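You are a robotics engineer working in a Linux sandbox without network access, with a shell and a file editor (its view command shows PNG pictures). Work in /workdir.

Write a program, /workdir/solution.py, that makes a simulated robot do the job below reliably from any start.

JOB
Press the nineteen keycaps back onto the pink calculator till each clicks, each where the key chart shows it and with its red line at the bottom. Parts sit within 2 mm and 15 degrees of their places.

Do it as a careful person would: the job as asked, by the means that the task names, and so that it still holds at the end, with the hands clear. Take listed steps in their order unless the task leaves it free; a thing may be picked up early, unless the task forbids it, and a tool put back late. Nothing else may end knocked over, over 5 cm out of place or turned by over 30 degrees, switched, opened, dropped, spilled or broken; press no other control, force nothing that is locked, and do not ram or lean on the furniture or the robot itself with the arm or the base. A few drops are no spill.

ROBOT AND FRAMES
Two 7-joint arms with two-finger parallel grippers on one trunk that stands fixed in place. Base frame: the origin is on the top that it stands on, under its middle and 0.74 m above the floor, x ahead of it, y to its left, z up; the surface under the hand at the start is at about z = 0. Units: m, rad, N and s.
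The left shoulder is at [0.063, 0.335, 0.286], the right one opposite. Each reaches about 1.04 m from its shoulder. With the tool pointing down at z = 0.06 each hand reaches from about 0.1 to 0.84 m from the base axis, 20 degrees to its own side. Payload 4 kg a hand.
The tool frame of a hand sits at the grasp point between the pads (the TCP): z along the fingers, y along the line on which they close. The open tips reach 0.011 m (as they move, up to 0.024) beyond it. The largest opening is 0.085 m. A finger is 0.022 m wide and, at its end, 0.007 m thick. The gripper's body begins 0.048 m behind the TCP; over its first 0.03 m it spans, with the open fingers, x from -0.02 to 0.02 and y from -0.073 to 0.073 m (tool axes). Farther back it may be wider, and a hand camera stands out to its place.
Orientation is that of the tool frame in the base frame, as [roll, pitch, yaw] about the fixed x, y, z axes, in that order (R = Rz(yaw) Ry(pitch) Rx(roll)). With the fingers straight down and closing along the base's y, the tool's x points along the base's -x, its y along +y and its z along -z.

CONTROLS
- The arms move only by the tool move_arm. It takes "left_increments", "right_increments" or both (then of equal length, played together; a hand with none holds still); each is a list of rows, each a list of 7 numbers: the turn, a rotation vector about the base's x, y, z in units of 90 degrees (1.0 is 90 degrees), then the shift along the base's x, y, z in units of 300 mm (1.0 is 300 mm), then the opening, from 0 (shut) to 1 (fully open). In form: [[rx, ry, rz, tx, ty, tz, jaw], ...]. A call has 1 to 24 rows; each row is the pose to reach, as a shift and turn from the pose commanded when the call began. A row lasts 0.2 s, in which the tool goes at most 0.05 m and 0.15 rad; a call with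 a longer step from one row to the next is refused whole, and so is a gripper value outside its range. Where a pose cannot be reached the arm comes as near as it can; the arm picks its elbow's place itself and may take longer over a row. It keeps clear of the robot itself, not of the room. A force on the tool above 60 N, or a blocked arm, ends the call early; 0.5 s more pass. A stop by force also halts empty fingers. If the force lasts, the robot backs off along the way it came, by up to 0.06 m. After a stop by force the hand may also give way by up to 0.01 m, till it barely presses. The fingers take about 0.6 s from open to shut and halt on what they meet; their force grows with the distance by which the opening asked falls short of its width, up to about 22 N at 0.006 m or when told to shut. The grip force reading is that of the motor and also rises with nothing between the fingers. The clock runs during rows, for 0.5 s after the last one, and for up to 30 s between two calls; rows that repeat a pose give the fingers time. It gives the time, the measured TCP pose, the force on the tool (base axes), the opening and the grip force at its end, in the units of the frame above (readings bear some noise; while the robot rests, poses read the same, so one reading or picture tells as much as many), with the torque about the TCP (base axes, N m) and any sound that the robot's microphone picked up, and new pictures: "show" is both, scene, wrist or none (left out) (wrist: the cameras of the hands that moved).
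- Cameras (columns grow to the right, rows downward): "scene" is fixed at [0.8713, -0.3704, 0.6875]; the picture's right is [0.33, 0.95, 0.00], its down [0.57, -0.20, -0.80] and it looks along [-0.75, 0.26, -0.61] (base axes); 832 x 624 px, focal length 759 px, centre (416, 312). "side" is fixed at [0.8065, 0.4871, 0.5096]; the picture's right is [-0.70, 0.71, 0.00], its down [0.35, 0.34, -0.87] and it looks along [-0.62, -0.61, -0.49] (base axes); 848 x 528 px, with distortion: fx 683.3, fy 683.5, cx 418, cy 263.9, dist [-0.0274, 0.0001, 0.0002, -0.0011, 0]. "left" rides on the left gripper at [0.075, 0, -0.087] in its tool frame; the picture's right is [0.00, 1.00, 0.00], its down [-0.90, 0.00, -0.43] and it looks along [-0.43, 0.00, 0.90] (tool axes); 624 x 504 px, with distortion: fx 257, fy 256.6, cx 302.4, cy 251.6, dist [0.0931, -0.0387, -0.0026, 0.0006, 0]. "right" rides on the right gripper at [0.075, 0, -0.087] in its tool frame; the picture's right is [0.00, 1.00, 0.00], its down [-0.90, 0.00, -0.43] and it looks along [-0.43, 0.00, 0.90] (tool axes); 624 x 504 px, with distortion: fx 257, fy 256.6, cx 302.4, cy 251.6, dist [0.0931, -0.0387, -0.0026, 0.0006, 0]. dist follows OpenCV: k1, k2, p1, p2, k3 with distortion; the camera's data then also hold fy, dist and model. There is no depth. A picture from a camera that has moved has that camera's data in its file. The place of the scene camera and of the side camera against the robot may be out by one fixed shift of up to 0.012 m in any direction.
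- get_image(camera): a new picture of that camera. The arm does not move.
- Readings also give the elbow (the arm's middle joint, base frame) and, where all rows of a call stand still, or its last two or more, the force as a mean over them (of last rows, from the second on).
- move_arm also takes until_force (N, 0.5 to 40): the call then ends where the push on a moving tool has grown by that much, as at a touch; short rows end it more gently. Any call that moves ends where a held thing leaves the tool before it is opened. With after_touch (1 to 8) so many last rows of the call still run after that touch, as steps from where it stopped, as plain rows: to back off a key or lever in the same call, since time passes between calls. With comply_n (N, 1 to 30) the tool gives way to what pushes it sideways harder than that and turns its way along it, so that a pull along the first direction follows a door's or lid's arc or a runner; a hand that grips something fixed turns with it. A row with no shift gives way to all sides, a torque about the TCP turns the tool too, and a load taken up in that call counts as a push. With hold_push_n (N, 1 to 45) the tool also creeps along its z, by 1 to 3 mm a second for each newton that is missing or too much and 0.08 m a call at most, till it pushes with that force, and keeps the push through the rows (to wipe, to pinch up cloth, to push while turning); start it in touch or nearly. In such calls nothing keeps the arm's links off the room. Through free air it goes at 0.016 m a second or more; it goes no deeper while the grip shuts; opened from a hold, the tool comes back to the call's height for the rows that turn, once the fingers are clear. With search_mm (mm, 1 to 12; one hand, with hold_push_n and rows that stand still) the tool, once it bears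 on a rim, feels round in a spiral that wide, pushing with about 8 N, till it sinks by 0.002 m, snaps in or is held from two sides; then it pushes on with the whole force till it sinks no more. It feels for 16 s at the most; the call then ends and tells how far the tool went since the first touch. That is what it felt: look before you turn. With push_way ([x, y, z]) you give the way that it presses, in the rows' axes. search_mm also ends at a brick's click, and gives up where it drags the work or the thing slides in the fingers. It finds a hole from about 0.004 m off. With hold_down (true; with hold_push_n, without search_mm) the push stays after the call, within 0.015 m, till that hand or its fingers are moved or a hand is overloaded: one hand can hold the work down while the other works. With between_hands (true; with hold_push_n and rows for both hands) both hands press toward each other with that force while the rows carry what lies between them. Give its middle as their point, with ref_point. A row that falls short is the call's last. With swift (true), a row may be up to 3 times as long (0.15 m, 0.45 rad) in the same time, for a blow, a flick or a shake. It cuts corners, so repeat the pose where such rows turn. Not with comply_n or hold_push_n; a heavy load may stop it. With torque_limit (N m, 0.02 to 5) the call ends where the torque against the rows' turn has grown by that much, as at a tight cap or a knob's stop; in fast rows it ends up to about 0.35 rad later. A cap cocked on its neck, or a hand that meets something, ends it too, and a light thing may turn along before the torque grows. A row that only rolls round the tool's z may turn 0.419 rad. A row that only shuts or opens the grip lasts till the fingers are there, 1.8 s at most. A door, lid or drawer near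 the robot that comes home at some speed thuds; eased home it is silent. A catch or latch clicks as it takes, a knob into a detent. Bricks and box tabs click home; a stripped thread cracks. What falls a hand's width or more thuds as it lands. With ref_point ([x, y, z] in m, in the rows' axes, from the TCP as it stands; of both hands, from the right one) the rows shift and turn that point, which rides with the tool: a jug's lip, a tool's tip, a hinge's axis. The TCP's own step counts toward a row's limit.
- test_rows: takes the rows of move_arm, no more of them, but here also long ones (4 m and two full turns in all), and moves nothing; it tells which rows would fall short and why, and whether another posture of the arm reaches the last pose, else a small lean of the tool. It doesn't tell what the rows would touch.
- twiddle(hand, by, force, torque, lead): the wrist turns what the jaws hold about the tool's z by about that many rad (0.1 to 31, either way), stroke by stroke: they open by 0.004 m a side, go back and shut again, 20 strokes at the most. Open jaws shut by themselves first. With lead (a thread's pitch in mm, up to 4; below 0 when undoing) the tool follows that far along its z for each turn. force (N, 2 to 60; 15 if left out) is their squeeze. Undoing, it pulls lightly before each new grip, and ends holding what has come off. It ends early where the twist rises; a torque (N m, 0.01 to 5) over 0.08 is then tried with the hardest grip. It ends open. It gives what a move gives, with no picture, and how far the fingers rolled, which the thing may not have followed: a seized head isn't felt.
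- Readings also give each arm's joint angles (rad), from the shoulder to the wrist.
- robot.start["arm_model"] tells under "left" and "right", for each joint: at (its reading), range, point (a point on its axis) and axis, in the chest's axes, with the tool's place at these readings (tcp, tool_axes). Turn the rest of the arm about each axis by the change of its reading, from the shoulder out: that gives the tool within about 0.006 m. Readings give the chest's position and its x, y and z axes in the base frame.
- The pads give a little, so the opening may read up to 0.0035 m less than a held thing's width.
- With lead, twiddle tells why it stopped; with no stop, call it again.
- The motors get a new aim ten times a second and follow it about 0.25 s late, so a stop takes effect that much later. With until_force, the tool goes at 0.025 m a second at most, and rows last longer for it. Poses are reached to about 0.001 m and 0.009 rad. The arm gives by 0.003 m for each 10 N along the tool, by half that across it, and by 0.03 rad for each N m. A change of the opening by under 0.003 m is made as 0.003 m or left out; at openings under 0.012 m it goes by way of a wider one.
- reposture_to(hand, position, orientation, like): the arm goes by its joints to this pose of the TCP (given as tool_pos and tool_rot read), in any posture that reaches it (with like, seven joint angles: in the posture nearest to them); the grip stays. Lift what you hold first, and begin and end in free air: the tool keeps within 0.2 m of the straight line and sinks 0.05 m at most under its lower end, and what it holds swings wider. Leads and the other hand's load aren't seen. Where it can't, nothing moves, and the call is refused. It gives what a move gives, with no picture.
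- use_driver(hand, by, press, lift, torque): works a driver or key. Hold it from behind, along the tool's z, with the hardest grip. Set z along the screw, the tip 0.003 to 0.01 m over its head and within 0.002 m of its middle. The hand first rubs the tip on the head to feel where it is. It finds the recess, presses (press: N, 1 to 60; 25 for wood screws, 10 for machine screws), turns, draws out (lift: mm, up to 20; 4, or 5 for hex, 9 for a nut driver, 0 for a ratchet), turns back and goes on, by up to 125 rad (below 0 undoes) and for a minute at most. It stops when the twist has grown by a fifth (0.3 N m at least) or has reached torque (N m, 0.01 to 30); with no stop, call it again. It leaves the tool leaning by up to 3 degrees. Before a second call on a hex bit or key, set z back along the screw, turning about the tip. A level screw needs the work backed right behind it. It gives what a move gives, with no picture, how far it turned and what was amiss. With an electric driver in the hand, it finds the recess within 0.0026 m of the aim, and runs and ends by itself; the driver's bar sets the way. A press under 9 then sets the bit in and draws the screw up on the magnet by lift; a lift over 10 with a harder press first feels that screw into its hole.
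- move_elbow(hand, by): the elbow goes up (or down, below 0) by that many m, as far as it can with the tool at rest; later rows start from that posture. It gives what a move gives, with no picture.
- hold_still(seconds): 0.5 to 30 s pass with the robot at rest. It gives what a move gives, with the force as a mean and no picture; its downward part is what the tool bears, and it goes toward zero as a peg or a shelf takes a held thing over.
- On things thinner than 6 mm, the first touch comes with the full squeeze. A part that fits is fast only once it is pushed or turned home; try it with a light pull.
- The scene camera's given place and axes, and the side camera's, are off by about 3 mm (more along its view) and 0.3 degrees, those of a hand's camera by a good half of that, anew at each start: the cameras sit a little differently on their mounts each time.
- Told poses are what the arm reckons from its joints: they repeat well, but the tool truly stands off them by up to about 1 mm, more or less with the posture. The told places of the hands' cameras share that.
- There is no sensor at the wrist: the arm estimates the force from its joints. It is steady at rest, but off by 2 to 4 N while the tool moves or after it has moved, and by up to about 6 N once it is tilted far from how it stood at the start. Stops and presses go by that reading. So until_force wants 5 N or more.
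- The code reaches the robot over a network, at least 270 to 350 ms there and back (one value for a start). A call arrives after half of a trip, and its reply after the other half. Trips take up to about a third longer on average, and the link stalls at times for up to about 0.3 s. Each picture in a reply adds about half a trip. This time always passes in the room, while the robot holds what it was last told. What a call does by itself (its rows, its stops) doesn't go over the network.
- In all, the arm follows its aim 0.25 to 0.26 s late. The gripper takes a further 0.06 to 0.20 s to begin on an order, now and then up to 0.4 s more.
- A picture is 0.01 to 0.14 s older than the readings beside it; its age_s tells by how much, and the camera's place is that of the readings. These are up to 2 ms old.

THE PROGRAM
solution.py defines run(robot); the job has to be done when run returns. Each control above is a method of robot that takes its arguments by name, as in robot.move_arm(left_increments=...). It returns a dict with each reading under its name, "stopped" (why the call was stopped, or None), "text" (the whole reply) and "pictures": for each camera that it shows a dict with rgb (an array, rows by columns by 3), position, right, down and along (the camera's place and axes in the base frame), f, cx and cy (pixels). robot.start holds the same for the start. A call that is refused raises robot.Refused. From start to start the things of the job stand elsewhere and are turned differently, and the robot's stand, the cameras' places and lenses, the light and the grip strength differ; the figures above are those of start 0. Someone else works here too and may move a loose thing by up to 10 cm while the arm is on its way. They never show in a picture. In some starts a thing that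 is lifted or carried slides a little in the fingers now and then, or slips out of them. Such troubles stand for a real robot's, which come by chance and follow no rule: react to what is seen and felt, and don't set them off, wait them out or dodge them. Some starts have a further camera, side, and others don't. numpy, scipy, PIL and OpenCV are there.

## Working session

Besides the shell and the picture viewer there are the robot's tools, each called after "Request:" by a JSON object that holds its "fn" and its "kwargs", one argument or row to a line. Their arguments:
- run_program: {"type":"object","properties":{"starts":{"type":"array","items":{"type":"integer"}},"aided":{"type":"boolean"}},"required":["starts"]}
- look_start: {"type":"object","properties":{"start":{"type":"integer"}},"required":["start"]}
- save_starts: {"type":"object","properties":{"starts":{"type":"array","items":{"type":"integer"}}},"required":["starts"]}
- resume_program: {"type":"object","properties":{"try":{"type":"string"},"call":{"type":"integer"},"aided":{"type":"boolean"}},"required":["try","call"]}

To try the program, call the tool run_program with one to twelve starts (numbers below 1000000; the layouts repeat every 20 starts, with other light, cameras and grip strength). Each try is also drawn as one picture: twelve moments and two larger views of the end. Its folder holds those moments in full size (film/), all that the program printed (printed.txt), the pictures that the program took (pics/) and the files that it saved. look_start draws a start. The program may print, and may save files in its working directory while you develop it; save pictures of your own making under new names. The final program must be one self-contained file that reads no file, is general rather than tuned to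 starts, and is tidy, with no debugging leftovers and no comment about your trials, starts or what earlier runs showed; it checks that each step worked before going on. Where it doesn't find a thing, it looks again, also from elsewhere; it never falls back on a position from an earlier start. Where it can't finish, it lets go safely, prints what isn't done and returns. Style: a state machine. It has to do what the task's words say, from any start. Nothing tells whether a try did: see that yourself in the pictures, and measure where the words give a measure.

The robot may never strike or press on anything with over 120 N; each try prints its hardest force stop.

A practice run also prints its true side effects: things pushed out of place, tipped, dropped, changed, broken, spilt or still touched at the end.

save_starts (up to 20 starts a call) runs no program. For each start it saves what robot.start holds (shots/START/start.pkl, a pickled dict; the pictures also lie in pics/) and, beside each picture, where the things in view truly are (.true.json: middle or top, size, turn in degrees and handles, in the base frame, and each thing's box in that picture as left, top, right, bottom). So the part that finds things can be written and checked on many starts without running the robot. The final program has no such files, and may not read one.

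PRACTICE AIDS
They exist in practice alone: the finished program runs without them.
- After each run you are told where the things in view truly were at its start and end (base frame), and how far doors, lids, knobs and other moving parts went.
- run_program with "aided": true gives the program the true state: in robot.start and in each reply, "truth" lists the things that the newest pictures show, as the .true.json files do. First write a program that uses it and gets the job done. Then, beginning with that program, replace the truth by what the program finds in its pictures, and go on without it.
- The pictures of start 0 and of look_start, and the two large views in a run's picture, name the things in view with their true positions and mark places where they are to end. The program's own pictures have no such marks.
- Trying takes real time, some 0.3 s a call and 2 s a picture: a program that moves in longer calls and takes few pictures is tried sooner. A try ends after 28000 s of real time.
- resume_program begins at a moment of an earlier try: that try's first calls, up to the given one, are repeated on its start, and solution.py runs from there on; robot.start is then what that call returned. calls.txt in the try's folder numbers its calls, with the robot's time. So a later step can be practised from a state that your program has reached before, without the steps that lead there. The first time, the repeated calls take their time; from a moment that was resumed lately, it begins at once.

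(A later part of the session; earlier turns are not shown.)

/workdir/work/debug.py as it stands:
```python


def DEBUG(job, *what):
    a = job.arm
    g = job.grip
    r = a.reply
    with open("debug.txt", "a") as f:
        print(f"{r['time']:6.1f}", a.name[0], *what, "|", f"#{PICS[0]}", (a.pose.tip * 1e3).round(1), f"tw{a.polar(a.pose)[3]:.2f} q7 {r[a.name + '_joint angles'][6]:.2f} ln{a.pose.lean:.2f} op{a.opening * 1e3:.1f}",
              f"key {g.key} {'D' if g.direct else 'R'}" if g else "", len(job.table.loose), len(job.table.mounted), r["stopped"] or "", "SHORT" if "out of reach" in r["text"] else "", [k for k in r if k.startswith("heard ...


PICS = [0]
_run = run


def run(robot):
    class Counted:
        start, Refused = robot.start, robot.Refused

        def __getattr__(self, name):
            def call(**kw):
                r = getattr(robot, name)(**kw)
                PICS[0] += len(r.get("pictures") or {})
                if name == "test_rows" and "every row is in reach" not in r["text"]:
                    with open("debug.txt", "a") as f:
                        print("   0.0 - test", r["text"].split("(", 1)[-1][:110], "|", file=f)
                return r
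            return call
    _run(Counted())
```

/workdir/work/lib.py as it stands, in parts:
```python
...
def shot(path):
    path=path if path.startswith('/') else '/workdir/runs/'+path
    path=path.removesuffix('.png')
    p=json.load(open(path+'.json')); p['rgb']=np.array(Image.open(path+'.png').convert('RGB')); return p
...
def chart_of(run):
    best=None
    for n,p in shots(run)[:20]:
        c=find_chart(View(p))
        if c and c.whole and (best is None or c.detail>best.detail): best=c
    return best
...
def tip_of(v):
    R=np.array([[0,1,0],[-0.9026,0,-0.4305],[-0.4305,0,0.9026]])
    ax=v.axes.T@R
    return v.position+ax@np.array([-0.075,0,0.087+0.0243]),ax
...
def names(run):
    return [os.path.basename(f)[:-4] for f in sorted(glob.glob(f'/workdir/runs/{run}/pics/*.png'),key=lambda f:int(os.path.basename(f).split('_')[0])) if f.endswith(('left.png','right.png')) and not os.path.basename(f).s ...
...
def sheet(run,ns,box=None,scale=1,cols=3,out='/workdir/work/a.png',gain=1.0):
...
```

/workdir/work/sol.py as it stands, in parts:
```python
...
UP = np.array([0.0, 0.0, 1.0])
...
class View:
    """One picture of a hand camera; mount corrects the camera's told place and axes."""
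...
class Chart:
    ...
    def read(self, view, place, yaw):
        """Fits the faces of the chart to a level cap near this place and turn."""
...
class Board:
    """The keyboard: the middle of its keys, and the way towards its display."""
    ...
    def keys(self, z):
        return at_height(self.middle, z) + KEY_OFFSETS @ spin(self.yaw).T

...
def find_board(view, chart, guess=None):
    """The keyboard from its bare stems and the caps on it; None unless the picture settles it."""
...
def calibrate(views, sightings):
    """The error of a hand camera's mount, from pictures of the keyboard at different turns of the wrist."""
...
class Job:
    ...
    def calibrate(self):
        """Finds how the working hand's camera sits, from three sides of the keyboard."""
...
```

Request:
{"fn": "run_program", "kwargs": {
  "starts": [0,2]
}}

```text
start 0: the program ran to its end; ended at 327 s after 258 calls; force stops 0; side effects: keycap point is still touched; picture: runs/011_start0/film.png
truly, at the start (base frame, m): desk calculator middle [0.254, -0.029, 0.018], turned -95.0 degrees; keycap middle [0.237, -0.142, 0.006], turned -101.0 degrees; keycap middle [0.282, 0.098, 0.006], turned -113.0 degrees; keycap middle [0.213, 0.142, 0.006], turned -74.0 degrees; keycap middle [0.34, -0.147, 0.006], turned -93.0 degrees; keycap middle [0.236, 0.212, 0.006], turned -41.0 degrees; keycap middle [0.229, 0.087, 0.006], turned -115.0 degrees; keycap middle [0.225, 0.305, 0.006], turned -147.0 degrees; keycap middle [0.23, -0.199, 0.006], turned -55.0 degrees; keycap middle [0.349, 0.084, 0.006], turned -178.0 degrees; keycap middle [0.343, 0.13, 0.006], turned -84.0 degrees; keycap middle [0.261, 0.148, 0.006], turned 44.0 degrees; keycap middle [0.215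, -0.25, 0.006], turned -87.0 degrees; keycap middle [0.31, 0.234, 0.006], turned -81.0 degrees; keycap middle [0.346, -0.241, 0.006], turned -33.0 degrees; keycap middle [0.302, -0.145, 0.006], turned -103.0 degrees
truly, at the end (base frame, m): desk calculator middle [0.252, -0.02, 0.018], turned -99.0 degrees; keycap middle [0.237, -0.142, 0.006], turned -101.0 degrees; keycap middle [0.282, 0.098, 0.006], turned -113.0 degrees; keycap middle [0.213, 0.142, 0.006], turned -74.0 degrees; keycap middle [0.34, -0.147, 0.006], turned -93.0 degrees; keycap middle [0.236, 0.212, 0.006], turned -41.0 degrees; keycap middle [0.229, 0.087, 0.006], turned -115.0 degrees; keycap middle [0.225, 0.305, 0.006], turned -147.0 degrees; keycap middle [0.23, -0.199, 0.006], turned -55.0 degrees; keycap middle [0.349, 0.084, 0.006], turned -178.0 degrees; keycap middle [0.343, 0.13, 0.006], turned -84.0 degrees; keycap middle [0.261, 0.148, 0.006], turned 44.0 degrees; keycap middle [0.215, -0.25, 0.006], turned -87.0 degrees; keycap middle [0.31, 0.234, 0.006], turned -81.0 degrees; keycap middle [0.346, -0.241, 0.006], turned -33.0 degrees; keycap middle [0.302, -0.145, 0.006], turned -103.0 degrees

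start 2: the program ran to its end; ended at 594 s after 370 calls; force stops 0; side effects: none; picture: runs/011_start2/film.png
truly, at the start (base frame, m): desk calculator middle [0.196, 0.021, 0.018], turned -92.0 degrees; keycap middle [0.163, -0.092, 0.006], turned -106.0 degrees; keycap middle [0.231, 0.128, 0.006], turned -121.0 degrees; keycap middle [0.176, 0.19, 0.006], turned -83.0 degrees; keycap middle [0.287, -0.088, 0.006], turned -89.0 degrees; keycap middle [0.157, 0.255, 0.006], turned -131.0 degrees; keycap middle [0.168, 0.147, 0.006], turned -90.0 degrees; keycap middle [0.157, 0.375, 0.006], turned -65.0 degrees; keycap middle [0.162, -0.154, 0.006], turned 89.0 degrees; keycap middle [0.287, 0.16, 0.006], turned -72.0 degrees; keycap middle [0.272, 0.209, 0.006], turned 3.0 degrees; keycap middle [0.213, 0.189, 0.006], turned -87.0 degrees; keycap middle [0.173, -0.208, 0.006], turned -58.0 degrees; keycap middle [0.314, 0.321, 0.006], turned -93.0 degrees; keycap middle [0.295, -0.219, 0.006], turned -113.0 degrees; keycap middle [0.228, -0.091, 0.006], turned -107.0 degrees
truly, at the end (base frame, m): desk calculator middle [0.196, 0.021, 0.018], turned -92.0 degrees; keycap middle [0.164, -0.091, 0.006], turned -107.0 degrees; keycap middle [0.231, 0.128, 0.006], turned -121.0 degrees; keycap middle [0.176, 0.19, 0.006], turned -83.0 degrees; keycap middle [0.287, -0.088, 0.006], turned -89.0 degrees; keycap middle [0.157, 0.255, 0.006], turned -131.0 degrees; keycap middle [0.168, 0.147, 0.006], turned -90.0 degrees; keycap middle [0.157, 0.375, 0.006], turned -65.0 degrees; keycap middle [0.165, -0.154, 0.006], turned 86.0 degrees; keycap middle [0.287, 0.16, 0.006], turned -72.0 degrees; keycap middle [0.272, 0.209, 0.006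], turned 3.0 degrees; keycap middle [0.213, 0.189, 0.006], turned -87.0 degrees; keycap middle [0.175, -0.206, 0.006], turned -64.0 degrees; keycap middle [0.314, 0.321, 0.006], turned -93.0 degrees; keycap middle [0.295, -0.219, 0.006], turned -113.0 degrees; keycap middle [0.233, -0.089, 0.006], turned -101.0 degrees
```

```bash
cd /workdir; grep -E "REL|mount" runs/011_start0/debug.txt | cut -c10-110; echo; grep -E "held|dropped|left the tool" runs/011_start2/debug.txt | awk -F'|' '{split($2,a," "); printf "%s %s %s\n",$1,a[1], ($0 ~ /left the tool/ ? "LEFT" : "")}' | tr -s ' ' | paste - - -
```

```text
mount 3 [ 2.1 -0.3 -0.4  2.2  1.4  0.9] | #14 [183.5 -32.4  80.5] tw4.52 q7 -1.00 ln0.00 op30.4 key 0
REL 35 0 0 before [-0.1  0.  34.4] after [0.2 0.2] 0.97 -4 True | #18 [218.6 -26.5  47.7] tw5.08 q7 -
REL 35 0.7 0 before [ 0.7 -0.4 34.9] after [-0.   0.3] 0.96 -2 True | #21 [218.7 -25.6  47.5] tw5.09 
REL 35 0 0.7 before [-0.4  0.9 34.8] after [0.4 0.2] 0.96 1 True | #24 [218.7 -24.2  47.5] tw5.09 q7 
REL 35 1.2 0 before [ 1.5 -0.4 34.7] after [0.2 0.2] 0.97 -1 True | #27 [219.9 -24.6  47.4] tw5.09 q7
REL 35 0 1.2 before [ 0.3  1.2 34.7] after [-0.1  0.4] 0.96 0 True | #30 [218.5 -23.5  47.9] tw5.07 q
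REL 35 0.85 0.85 before [ 0.5  1.  34.5] after [-0.1 -0. ] 0.97 -1 True | #33 [219.2 -23.1  47.7] tw5
REL 34 1.2 0 before [ 1.1 -0.2 34.4] after [0.1 0.3] 0.97 -6 True | #36 [218.8 -23.5  47.7] tw5.05 q7
REL 34 0 1.2 before [-0.2  0.5 33.7] after [0.3 0.1] 0.97 -2 True | #39 [218.6 -22.1  48.2] tw5.11 q7
REL 34 1.7 0 before [ 2.  -0.2 34.8] after [0.  0.4] 0.97 -3 True | #42 [219.3 -23.1  48. ] tw5.09 q7
REL 34 0 1.7 before [-0.2  1.1 33.6] after [0.1 0.3] 0.96 -2 True | #45 [218.  -19.5  48.2] tw5.08 q7
REL 34 1.2 1.2 before [ 1.3  0.6 34.1] after [ 0.3 -0. ] 0.97 -1 True | #48 [218.8 -19.4  47.5] tw5.0
REL 36 0 0 before [-0.2 -0.4 35.3] after [ 0.2 -0.1] 0.96 -1 True | #51 [217.5 -20.8  48. ] tw5.04 q7
REL 36 0.7 0 before [ 0.  -0.2 35.3] after [-0.1  0.3] 0.97 -2 True | #54 [218.4 -21.4  47.5] tw5.02 
REL 36 0 0.7 before [ 0.5  0.4 35.9] after [0.1 0.2] 0.96 -3 True | #57 [217.6 -19.4  47.4] tw5.03 q7
REL 35 1.7 0 before [ 1.4 -0.2 34.6] after [0.  0.1] 0.96 -4 True | #60 [219.5 -19.4  48.4] tw5.05 q7
REL 35 0 1.7 before [ 0.3  1.6 34.9] after [0.2 0.2] 0.96 5 True | #63 [218.2 -17.   47.9] tw5.07 q7 
REL 35 1.2 1.2 before [ 0.7  1.4 34.4] after [0.1 0.3] 0.96 -3 True | #66 [218.8 -17.5  48.1] tw4.98 
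REL 36 1.2 0 before [ 1.7 -0.4 35.4] after [0.1 0.1] 0.97 -5 True | #69 [218.4 -18.1  48. ] tw4.99 q7
REL 36 0 1.2 before [ 0.1  1.9 36. ] after [0.1 0.2] 0.96 6 True | #72 [217.5 -16.3  47.5] tw5.04 q7 
REL 35 2.2 0 before [ 1.6 -0.1 35.1] after [0.2 0.4] 0.97 -5 True | #75 [219.3 -17.5  47.6] tw4.91 q7
REL 37 0 0 before [-0.1  0.1 36.9] after [0.1 0.3] 0.96 -2 True | #78 [217.4 -16.2  47.6] tw4.98 q7 -
REL 37 0.7 0.0 before [ 0.2 -0.1 36.6] after [0.1 0.3] 0.97 -2 True | #81 [217.4 -16.4  47.6] tw5.00 
REL 34 2.2 0 before [ 2.6 -0.4 35.5] after [0.2 0.3] 0.97 -3 True | #84 [218.9 -16.3  47.9] tw4.99 q7
REL 37 0 1.2 before [-0.2  1.4 37.1] after [0.  0.3] 0.96 3 True | #87 [217.7 -13.8  47.7] tw5.02 q7 

 58.1 l held 1 0.98 [-0.3 -0. ] 0.7 #15 	 73.6 l held 15 0.96 [0.2 0.1] 0.3 #17 	 90.1 l held 8 0.97 [-0.1 0. ] -0.4 #19 
 106.5 l held 12 0.98 [-0.1 0.1] 0.5 #21 	 122.5 l held 1 0.98 [0.1 0.2] 0.0 #23 	 138.2 l held 15 0.96 [-0. 0.3] 0.4 #25 
 154.6 l held 8 0.97 [-0.1 -0.3] -0.5 #27 	 170.8 l held 12 0.98 [-0.4 0.1] -0.6 #29 	 186.6 l held 1 0.98 [-0.4 0.4] -0.4 #31 
 202.2 l held 15 0.96 [-0. 0.2] 0.5 #33 	 218.3 l held 8 0.97 [-0.1 -0.2] -0.5 #35 	 234.7 l held 12 0.98 [-0.2 0.2] 0.7 #37 
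 250.3 l held 1 0.98 [-0.1 0.2] -0.2 #39 	 265.8 l held 15 0.97 [-0.1 -0. ] -0.2 #41 	 282.1 l held 8 0.97 [-0. -0.3] 0.2 #43 
 298.6 l held 12 0.98 [-0. 0.1] -0.2 #45 	 314.5 l held 1 0.98 [-0.1 0.3] -0.2 #47 	 330.2 l held 15 0.96 [-0.2 0. ] 0.4 #49 
 346.7 l held 8 0.97 [-0. -0.] 0.4 #51 	 363.1 l held 12 0.98 [-0.9 -0.1] -1.7 #53 	 379.1 l held 1 0.98 [-0.1 0.2] 0.1 #55 
 394.8 l held 15 0.96 [-0.4 0.3] 0.5 #57 	 411.2 l held 8 0.97 [ 0. -0.3] -0.2 #59 	 427.3 l held 12 0.98 [-0.4 0. ] 0.8 #61 
 443.5 l held 1 0.98 [-0. 0.2] 0.2 #63 	 459.5 l held 15 0.96 [ 0.3 -0.2] -0.2 #65 	 475.5 l held 8 0.97 [-0. -0.2] -0.5 #67 
 491.7 l held 12 0.98 [-0.1 0.1] 1.0 #69 	 507.9 l held 1 0.98 [0.2 0.2] 0.1 #71 	 523.6 l held 15 0.96 [ 0.1 -0.2] 0.2 #73 
 540.3 l held 8 0.97 [ 0.1 -0.3] -0.4 #75 	 556.6 l held 12 0.98 [ 0.3 -0.1] 0.0 #77 	 572.6 l held 1 0.98 [ 0. -0.3] -0.0 #79 
 588.4 l held 15 0.96 [-0.5 0.3] 0.0 #81 		
```

```bash
cd /workdir; cat > work/t12.py <<'E'
from lib import *
r='010_start2'; ch=chart_of(r)
V=[];S=[];b=Board(np.array([0.174,0.022,0]),-0.035)
for n in names(r):
    if n.endswith('right') and 240<int(n[:3])<470:
        v=View(shot(f'{r}/pics/{n}')); s=find_board(v,ch,b)
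        if s and len(s.stems)+len(s.caps)>=14: V.append(v);S.append(s)
print(len(V)); m=calibrate(V,S); print(m)
for mount in (np.zeros(6),m):
  for n in ('414_right','416_right'):
    p=shot(f'{r}/pics/{n}'); tip,ax=tip_of(View(p)); v=View(p,mount); s=find_board(v,ch,b)
    c=ch.read(v,tip+0.0035*UP,s.board.yaw)
    print(n,(s.board.middle*1e3).round(1),'held in tool',((c.place-tip)@ax*1e3).round(1),'miss',((c.place-s.board.keys(0)[10])*1e3).round(1),round(c.fit,2))
sheet(r,['400_right','414_right','416_right','423_right'],box=(230,220,370,340),scale=2.9,cols=4,gain=1.3)
E
python3 work/t12.py; grep -E "^ *(11[0-9]|12[0-2]|48[0-9]|49[0-6])\." runs/010_start2/debug.txt | cut -c1-120
```

```text
5
[ 0.00075151 -0.00083231  0.00164463  0.00414575 -0.00101862  0.00251772]
414_right [174.9  22.9   0. ] held in tool [ 0.1 -1.3 -3.5] miss [-2.   3.2 52.1] 0.97
416_right [174.6  22.9   0. ] held in tool [ 0.1 -1.3 -3.5] miss [ 1.  -0.2 35.6] 0.97
414_right [174.9  22.8   0. ] held in tool [ 0.8 -0.3 -3.5] miss [-1.5  2.3 52.1] 0.97
416_right [174.8  22.8   0. ] held in tool [ 0.8 -0.3 -3.5] miss [ 1.4 -1.1 35.6] 0.98
 112.3 l pick | [ 161.  -153.    47.3] tw2.68 q7 0.63 ln0.00 op30.0 key 8 D 16 4   
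 118.6 l carry | [ 161.3 -152.9   47.9] tw2.68 q7 0.63 ln0.00 op19.8 key 8 D 15 4   
 121.7 l set_down | [177.1 -86.   47.9] tw4.03 q7 -0.37 ln0.00 op0.0 key 8 D 15 4 stopped in row 11 (left hand): the hel
 121.7 l dropped | [177.1 -86.   47.9] tw4.03 q7 -0.37 ln0.00 op0.0 key 8 D 15 4 stopped in row 11 (left hand): the held
 483.4 r choose | [228.2 -92.7  47.9] tw3.22 q7 -0.28 ln0.01 op30.4 key 3 D 6 14   
 483.4 r approach | [228.2 -92.7  47.9] tw3.22 q7 -0.28 ln0.01 op30.4 key 3 D 6 14   
 485.4 r pick | [226.9 -90.6  47.6] tw3.21 q7 -0.28 ln0.00 op30.4 key 3 D 6 14   
 491.7 r carry | [226.1 -90.8  47.8] tw3.21 q7 -0.29 ln0.00 op19.8 key 3 D 5 14   
 493.5 r line_up | [212.2  -3.8  48.2] tw2.94 q7 -0.48 ln0.01 op19.8 key 3 D 5 14   
 493.5 r held 6 0.66 [ 0.1 -0.2] 4.8 | [212.2  -3.8  48.2] tw2.94 q7 -0.48 ln0.01 op19.8 key 3 D 5 14   
 493.5 r set_down | [212.2  -3.8  48.2] tw2.94 q7 -0.48 ln0.01 op19.8 key 3 D 5 14   
 495.6 r dropped | [227.3 -93.1  48.1] tw3.22 q7 -0.27 ln0.00 op0.0 key 3 D 5 14 stopped in row 4 (right hand): the held
```

View /workdir/work/a.png

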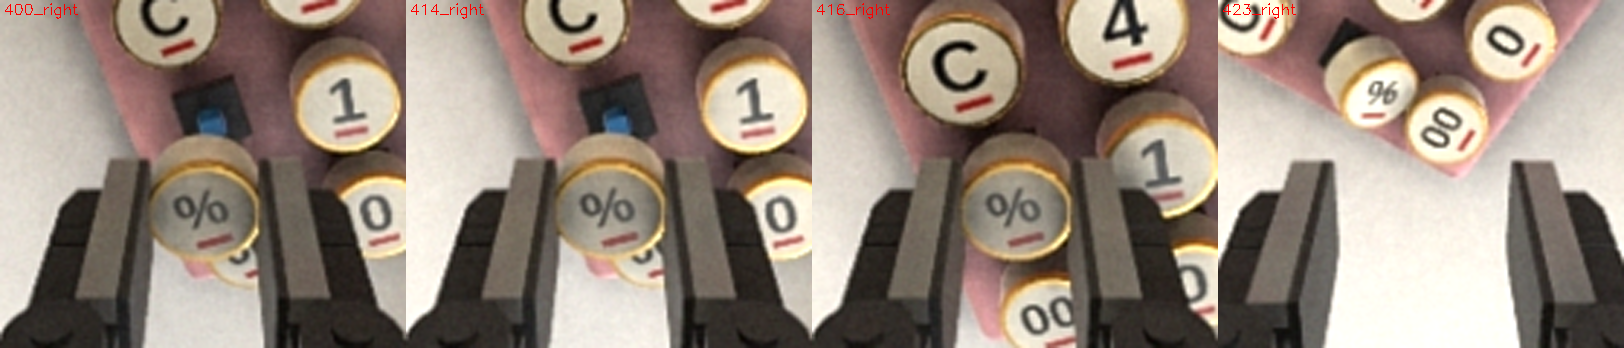

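```bash
cd /workdir && ls && cat build.sh && wc -l src/*.py work/*.py
```

```text
build.sh
pics
runs
shots
solution.py
src
start0
work
#!/bin/bash
# dev build; "final" strips the DEBUG lines
cd /workdir
if [ "$1" = final ]; then python3 work/strip.py > solution.py; else cat src/*.py work/debug.py > solution.py; fi
python3 -c "import solution" && wc -l solution.py; rm -rf __pycache__
    57 src/10_head.py
   313 src/20_vision.py
   174 src/30_board.py
   124 src/40_arms.py
   110 src/50_table.py
   112 src/60_plan.py
   343 src/70_job.py
    39 work/base.py
    29 work/debug.py
    48 work/exp1.py
    49 work/exp2.py
    20 work/geo.py
    55 work/lib.py
    13 work/mont.py
    19 work/mont2.py
    29 work/odd.py
  1233 work/sol.py
    45 work/t1.py
    22 work/t10.py
    19 work/t11.py
    14 work/t12.py
    15 work/t2.py
    28 work/t3.py
    17 work/t4.py
    18 work/t5.py
    24 work/t6.py
    39 work/t7.py
    14 work/t8.py
    33 work/t9.py
  3055 total
```

```bash
cd /workdir && cat src/10_head.py src/20_vision.py
```

```text
"""Puts the nineteen keycaps back on the pink calculator, as the key chart shows them.

The hand cameras read the key chart, find the caps and the keyboard and map what stands in the
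way. A state machine then takes one cap at a time: look, grip by the top edge, carry, line up
over the stem, let go just above the neighbouring caps, press home with shut fingers, check.
"""
from collections import Counter
from dataclasses import dataclass, replace

import cv2
import numpy as np
from scipy.optimize import least_squares, linear_sum_assignment
from scipy.spatial import cKDTree
from scipy.spatial.transform import Rotation

# The keys (m).
ROWS, COLS = 4, 5
CAP_RADIUS, CAP_HEIGHT = 0.010, 0.011
RIM_RADIUS = 0.0095            # the gold rim of a cap's face
LINE_DROP = 0.0054             # the red line below the middle of the face
KEY_PITCH = 0.027
STEM_Z = 0.023                 # the middle of a blue stem
SEATED_Z = 0.031               # the face of a cap that is home

# The calculator's body, from the middle of its keys (m).
BOARD_FRONT, BOARD_BACK, BOARD_SIDE = -0.059, 0.102, 0.075
DISPLAY_FRONT, DISPLAY_Z = 0.058, 0.036

# The chart (m).
CHART_PITCH = 0.030
CHART_SCALE = 1.57             # its print against that of the caps

UP = np.array([0.0, 0.0, 1.0])


def wrap(angle):
    return (angle + np.pi) % (2 * np.pi) - np.pi


def heading(angle):
    return np.array([np.cos(angle), np.sin(angle), 0.0])


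def spin(angle):
    c, s = np.cos(angle), np.sin(angle)
    return np.array([[c, -s, 0.0], [s, c, 0.0], [0.0, 0.0, 1.0]])


def at_height(point, z):
    return np.array([point[0], point[1], z])


def gap(a, b):
    """Distance between two places as seen from above."""
    return float(np.hypot(a[0] - b[0], a[1] - b[1]))


# ---------------------------------------------------------------------------------------------
# Pictures
# ---------------------------------------------------------------------------------------------

class View:
    """One picture of a hand camera; mount corrects the camera's told place and axes."""

    def __init__(self, picture, mount=np.zeros(6)):
        self.picture = picture
        self.rgb = np.asarray(picture["rgb"], np.float32)
        self.focal = np.array([picture["f"], picture.get("fy", picture["f"])], float)
        self.centre = np.array([picture["cx"], picture["cy"]], float)
        self.dist = np.array(picture.get("dist", np.zeros(5)), float)
        self.finger_row = self.centre[1] + 0.12 * self.focal[1]
        self.remount(mount)

    def remount(self, mount):
        axes = np.array([self.picture[k] for k in ("right", "down", "along")], float)
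        self.position = np.array(self.picture["position"], float) + mount[:3] @ axes
        self.axes = Rotation.from_rotvec(mount[3:]).as_matrix() @ axes

    def pixels(self, points):
        local = (np.asarray(points) - self.position) @ self.axes.T
        depth = np.maximum(local[..., 2], 1e-3)
        x, y = local[..., 0] / depth, local[..., 1] / depth
        k1, k2, p1, p2, k3 = self.dist
        r2 = np.minimum(x * x + y * y, 2.6)
        radial = 1 + r2 * (k1 + r2 * (k2 + r2 * k3))
        u = x * radial + 2 * p1 * x * y + p2 * (r2 + 2 * x * x)
        v = y * radial + 2 * p2 * x * y + p1 * (r2 + 2 * y * y)
        return np.stack([u, v], -1) * self.focal + self.centre

    def rays(self, pixels):
        flat = (np.asarray(pixels, float).reshape(-1, 1, 2) - self.centre) / self.focal
        flat = cv2.undistortPointsIter(flat, np.eye(3), self.dist, None, None, (3, 20, 1e-8))
        return np.c_[flat.reshape(-1, 2), np.ones(len(flat))] @ self.axes

    def on_level(self, pixels, z):
        rays = self.rays(pixels)
        return self.position + rays * ((z - self.position[2]) / np.minimum(rays[:, 2:], -0.05))

    def colours(self, points):
        """The colours at a two-dimensional array of points."""
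        uv = self.pixels(points).astype(np.float32)
        return cv2.remap(self.rgb, uv[..., 0], uv[..., 1], cv2.INTER_CUBIC,
                         borderMode=cv2.BORDER_REPLICATE).clip(0, 255)

    def shows(self, points, border=0.0):
        """Whether the points lie in the picture, clear of fingers that are at most half open."""
        uv = self.pixels(points)
        aside, below = np.moveaxis((uv - self.centre) / self.focal, -1, 0)
        fingers = np.interp(np.abs(aside) - border / self.focal[0], [0.29, 0.44, 1.2], [0.05, 0.28, 0.7])
        return ((uv[..., 0] > border) & (uv[..., 0] < self.rgb.shape[1] - 1 - border)
                & (uv[..., 1] > border) & (below < fingers - border / self.focal[1]))

    def detail(self, point):
        """Pixels a metre on a level surface at the point, along its most shortened direction."""
        uv = self.pixels(point + np.array([[0, 0, 0], [1e-3, 0, 0], [0, 1e-3, 0]]))
        return float(np.linalg.svd((uv[1:] - uv[0]) / 1e-3, compute_uv=False)[1])

    def level_grid(self, z, step, reach=0.33):
        """A grid of points on a level plane, covering the near part of the picture."""
        height, width = self.rgb.shape[:2]
        outline = self.on_level([(u, v) for u in (0, width / 2, width) for v in (0, 0.8 * height)], z)
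        low = np.maximum(outline.min(0), self.position - reach)
        high = np.minimum(outline.max(0), self.position + reach)
        x, y = np.meshgrid(np.arange(low[0], high[0], step), np.arange(low[1], high[1], step), indexing="ij")
        return np.stack([x, y, np.full_like(x, z)], -1)


def tints(rgb):
    """Redness and yellowness; a colour cast only shifts them."""
    log = np.log(rgb + 15.0)
    return log[..., 0] - log[..., 1], log[..., 1] - log[..., 2]


def peaks(score, size, floor):
    """Indices of the local maxima above a floor, strongest first."""
    found = np.argwhere((score >= cv2.dilate(score, np.ones((size, size), np.uint8))) & (score > floor))
    return found[np.argsort(-score[found[:, 0], found[:, 1]])]


def ring_kernel(step, ring, beside):
    """A filter that gives the mean over one band of radii less the mean over others."""
    n = int(max(high for _, high in [ring, *beside]) / step) + 1
    r = np.hypot(*np.mgrid[-n:n + 1, -n:n + 1]) * step

    def band(low, high):
        weight = np.clip((r - low) / step + 0.5, 0, 1) * np.clip((high - r) / step + 0.5, 0, 1)
        return weight / weight.sum()
    return (band(*ring) - sum(band(*b) for b in beside) / len(beside)).astype(np.float32)


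# ---------------------------------------------------------------------------------------------
# The faces of the caps, and the chart that shows them
# ---------------------------------------------------------------------------------------------

FACE_STEP = 0.0003
FACE_UP, FACE_LEFT = np.mgrid[30:-31:-1, 30:-31:-1] * FACE_STEP
FACE_DISC = np.hypot(FACE_UP, FACE_LEFT) < 0.0075


def face_points(middle, up, left):
    return middle + FACE_UP[..., None] * up + FACE_LEFT[..., None] * left


def face_ink(rgb, blur):
    """The dark print and the red print of a face, against the ground colour round them."""
    rgb = cv2.GaussianBlur(rgb, (0, 0), blur / FACE_STEP)
    inside = rgb * (np.hypot(FACE_UP, FACE_LEFT) < 0.0078)[..., None]
    ground = cv2.morphologyEx(np.pad(inside, ((8, 8), (8, 8), (0, 0))), cv2.MORPH_CLOSE,
                              cv2.getStructuringElement(cv2.MORPH_ELLIPSE, (17, 17)))[8:-8, 8:-8]
    share = rgb / (ground + 1.0)
    return np.stack([1 - share[..., 0], share[..., 0] - share[..., 1]], -1) * [1.0, 1.3]


def zero_mean(ink):
    inside = ink[FACE_DISC]
    return (inside - inside.mean(0)).ravel()


@dataclass
class Cap:
    """A cap seen face up: the middle of its face, the way its print reads, and which key it is."""
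    place: np.ndarray
    yaw: float
    fits: np.ndarray            # likeness to each key of the chart, up to 1
    detail: float

    @property
    def key(self):
        return int(self.fits.argmax())

    @property
    def fit(self):
        return float(self.fits.max())

    @property
    def sure(self):
        return self.detail > 950 and self.fit > 0.9 and self.fit - np.sort(self.fits)[-2] > 0.02


class Chart:
    """The key chart: where it stands, and the face that belongs at each place of the keyboard."""

    def __init__(self, view, origin, axes, cells):
        self.origin, self.axes = origin, axes       # axes: up the sheet, to its left, out of it
        self.whole = len(cells) == ROWS * COLS
        self.detail = view.detail(origin)
        self.banks = {}
        self.faces = []
        if self.whole:
            up, left = axes[0] * CHART_SCALE, axes[1] * CHART_SCALE
            self.faces = [view.colours(face_points(line + LINE_DROP * up, up, left)) for line in cells]

    def bank(self, detail):
        """For each key, its face at this sharpness and how it changes with a shift or a turn."""
        level = int(np.clip(round(4e3 / detail), 1, 6))
        if level not in self.banks:
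            bases = []
            for face in self.faces:
                ink = face_ink(face, 0.00025 + 0.00012 * level)
                d_up, d_left = (-g / FACE_STEP for g in np.gradient(ink, axis=(0, 1)))
                d_turn = d_left * FACE_UP[..., None] - d_up * FACE_LEFT[..., None]
                bases.append(np.stack([zero_mean(a) for a in (ink, -d_up, -d_left, -d_turn)], 1))
            bases = np.array(bases)
            self.banks[level] = bases, np.linalg.pinv(bases)
        return self.banks[level]

    def read(self, view, place, yaw):
        """Fits the faces of the chart to a level cap near this place and turn."""
        place, detail = np.array(place, float), view.detail(place)
        bases, inverses = self.bank(detail)
        for _ in range(7):
            up, left = heading(yaw), heading(yaw + np.pi / 2)
            ink = zero_mean(face_ink(view.colours(face_points(place, up, left)), 0.0003))
            weights = inverses @ ink
            fits = np.linalg.norm(np.einsum("knj,kj->kn", bases, weights), axis=1) / (np.linalg.norm(ink) + 1e-9)
            fits[weights[:, 0] <= 0.1] = 0.0
            gain, *move = weights[fits.argmax()]
            move = np.clip(np.array(move) / max(gain, 0.1), [-8e-4, -8e-4, -0.15], [8e-4, 8e-4, 0.15])
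            place, yaw = place + move[0] * up + move[1] * left, wrap(yaw + move[2])
            if np.hypot(move[0], move[1]) < 3e-5 and abs(move[2]) < 0.005:
                break
        return Cap(place, yaw, fits, detail)


def find_red_lines(view, z):
    """Middles and directions of short red lines, as if they lay on a level plane."""
    step = 0.0007
    grid = view.level_grid(z, step)
    red, yellow = tints(cv2.GaussianBlur(view.colours(grid), (0, 0), 0.8))
    red = cv2.morphologyEx(red - 0.5 * np.maximum(yellow - np.median(yellow), 0), cv2.MORPH_TOPHAT,
                           np.ones((13, 13), np.uint8))
    strong = (red > 0.1) & (red > 0.45 * cv2.dilate(red, np.ones((9, 9), np.uint8)))
    count, labels, stats, _ = cv2.connectedComponentsWithStats(strong.astype(np.uint8))
    lines = []
    for i in range(1, count):
        left, top, width, height, area = stats[i]
        if not 20 < area < 160:
            continue
        box = np.s_[top:top + height, left:left + width]
        points, weights = grid[box][labels[box] == i], red[box][labels[box] == i]
        middle = weights @ points / weights.sum()
        spread, directions = np.linalg.eigh(np.cov(points[:, :2].T))
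        if spread[1] > 3 * spread[0] and 0.0018 < np.sqrt(spread[1]) < 0.0045 and view.shows(middle, 6):
            lines.append((middle, np.append(directions[:, 1], 0.0)))
    return lines


def grow_lattice(points, seed, along):
    """The points that form a lattice of about the chart's pitch with the seed, by (row, column)."""
    cells = {(0, 0): seed}
    for cell, way in (((0, 1), along), ((1, 0), np.cross(along, UP))):
        offsets = points - points[seed]
        misses = np.linalg.norm(offsets - CHART_PITCH * way, axis=1)
        if misses.min() > 0.35 * CHART_PITCH:
            return cells
        cells[cell] = int(misses.argmin())
    while True:
        known = np.array([(*cell, 1) for cell in cells], float)
        found = {}
        for cell in {(r + a, c + b) for r, c in cells for a, b in ((0, 1), (1, 0), (0, -1), (-1, 0))} - set(cells):
            near = 1 / (0.5 + np.linalg.norm(known[:, :2] - cell, axis=1))[:, None] ** 2
            model = np.linalg.lstsq(known * near, points[list(cells.values())] * near, rcond=None)[0]
            misses = np.linalg.norm(points - np.array([*cell, 1]) @ model, axis=1)
            if misses.min() < 0.17 * CHART_PITCH and misses.argmin() not in cells.values():
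                found[cell] = int(misses.argmin())
        if not found:
            return cells
        cells.update(found)


def find_chart(view):
    """The chart from the lattice of its red lines; it may be seen only in part."""
    lines = find_red_lines(view, 0.025)
    points = np.array([middle for middle, _ in lines])
    cells = max((grow_lattice(points, i, along) for i, (_, along) in enumerate(lines)), key=len, default={})
    index = np.array(list(cells), float).reshape(-1, 2)
    if len(cells) < 8 or np.ptp(index, axis=0).min() < 1:
        return None
    index -= (index.max(0) + index.min(0)) / 2
    sheet = np.c_[-index * CHART_PITCH, np.zeros(len(index))]
    seen = view.pixels(points[list(cells.values())])
    start = np.linalg.lstsq(np.c_[sheet[:, :2], np.ones(len(sheet))], points[list(cells.values())], rcond=None)[0]
    level = spin(np.arctan2(start[0, 1], start[0, 0]))

    def pose(x):
        return x[:3], (Rotation.from_rotvec(x[3:]).as_matrix() @ level).T

    def misses(x):
        origin, axes = pose(x)
        return (view.pixels(origin + sheet @ axes) - seen).ravel()

    fit = min((least_squares(misses, [*start[2], *(tilt * level[:, 1])], x_scale=[0.01] * 3 + [0.2] * 3)
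               for tilt in (-0.35, 0.35)), key=lambda result: result.cost)
    origin, axes = pose(fit.x)
    if np.sqrt(np.mean(fit.fun ** 2)) > 1.0 or not -0.02 < origin[2] < 0.1:
        return None
    lines = origin + sheet @ axes
    offsets = np.array([a * axes[0] + b * axes[1] for a in np.arange(4, 13) * 1e-3 for b in np.arange(-4, 5) * 1e-3])
    if view.colours(lines[:, None] + offsets).mean() > view.colours(lines[:, None] - offsets).mean():
        axes, index = axes * [[-1], [-1], [1]], -index          # the print stands above its red line
    lines = lines[np.lexsort((index[:, 1], index[:, 0]))]
    tops = lines + 2 * LINE_DROP * CHART_SCALE * axes[0]
    whole = tuple(np.ptp(index, axis=0)) == (ROWS - 1, COLS - 1) and view.shows(tops, 6).all()
    return Chart(view, origin, axes, lines if whole else [])


def line_direction(view, place):
    """The turn of a face as its red line tells it, and how plainly the line stands out."""
    angles = np.linspace(-np.pi, np.pi, 72, endpoint=False)
    up = np.stack([np.cos(angles), np.sin(angles), 0 * angles], -1)[:, None]
    across = np.linspace(-0.0025, 0.0025, 5)[None, :, None] * np.cross(UP, up)
    red = np.max([tints(view.colours(place - drop * up + across))[0].mean(1)
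                  for drop in LINE_DROP + np.array([-8e-4, 0, 8e-4])], axis=0)
    return angles[red.argmax()], float(red.max() - np.median(red))


def rim_height(view, place):
    """The height of a face, from how large its rim looks."""
    radii = np.arange(0.0075, 0.0135, 0.0001)
    circle = np.array([heading(angle) for angle in np.linspace(0, 2 * np.pi, 48, endpoint=False)])
    gold = np.median(tints(view.colours(place + radii[:, None, None] * circle))[1], axis=1)
    weight = np.clip(gold - (gold[0] + gold.max()) / 2, 1e-9, None)
    return view.position[2] - (view.position[2] - place[2]) * RIM_RADIUS * weight.sum() / (weight @ radii)


def find_caps(view, chart, z, near=None, reach=0.33):
    """The caps that lie face up with their faces at about this height."""
    step = 0.0007
    if near is None:
        grid = view.level_grid(z, step, reach)
    else:
        span = np.arange(-reach - 0.016, reach + 0.016, step)
        grid = at_height(near, z) + np.stack(np.meshgrid(span, span, [0.0], indexing="ij"), -1)[:, :, 0]
    red, yellow = tints(view.colours(grid))
    rim = ring_kernel(step, (RIM_RADIUS - 7e-4, RIM_RADIUS + 7e-4), [(0.0065, 0.008), (0.0115, 0.013)])
    score = cv2.filter2D(yellow, -1, rim)
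    caps = []
    for i, j in peaks(score, 17, 0.03)[:60]:
        place = grid[i, j]
        uv = view.pixels(place)
        if uv.min() < 8 or uv[0] > view.rgb.shape[1] - 8 or view.detail(place) < 550:
            continue
        yaw, plain = line_direction(view, place)
        if plain > 0.06:
            cap = chart.read(view, place, yaw)
            if cap.fit > 0.8 and gap(cap.place, place) < 0.003 and all(gap(cap.place, c.place) > 0.012 for c in caps):
                caps.append(cap)
    return caps
```

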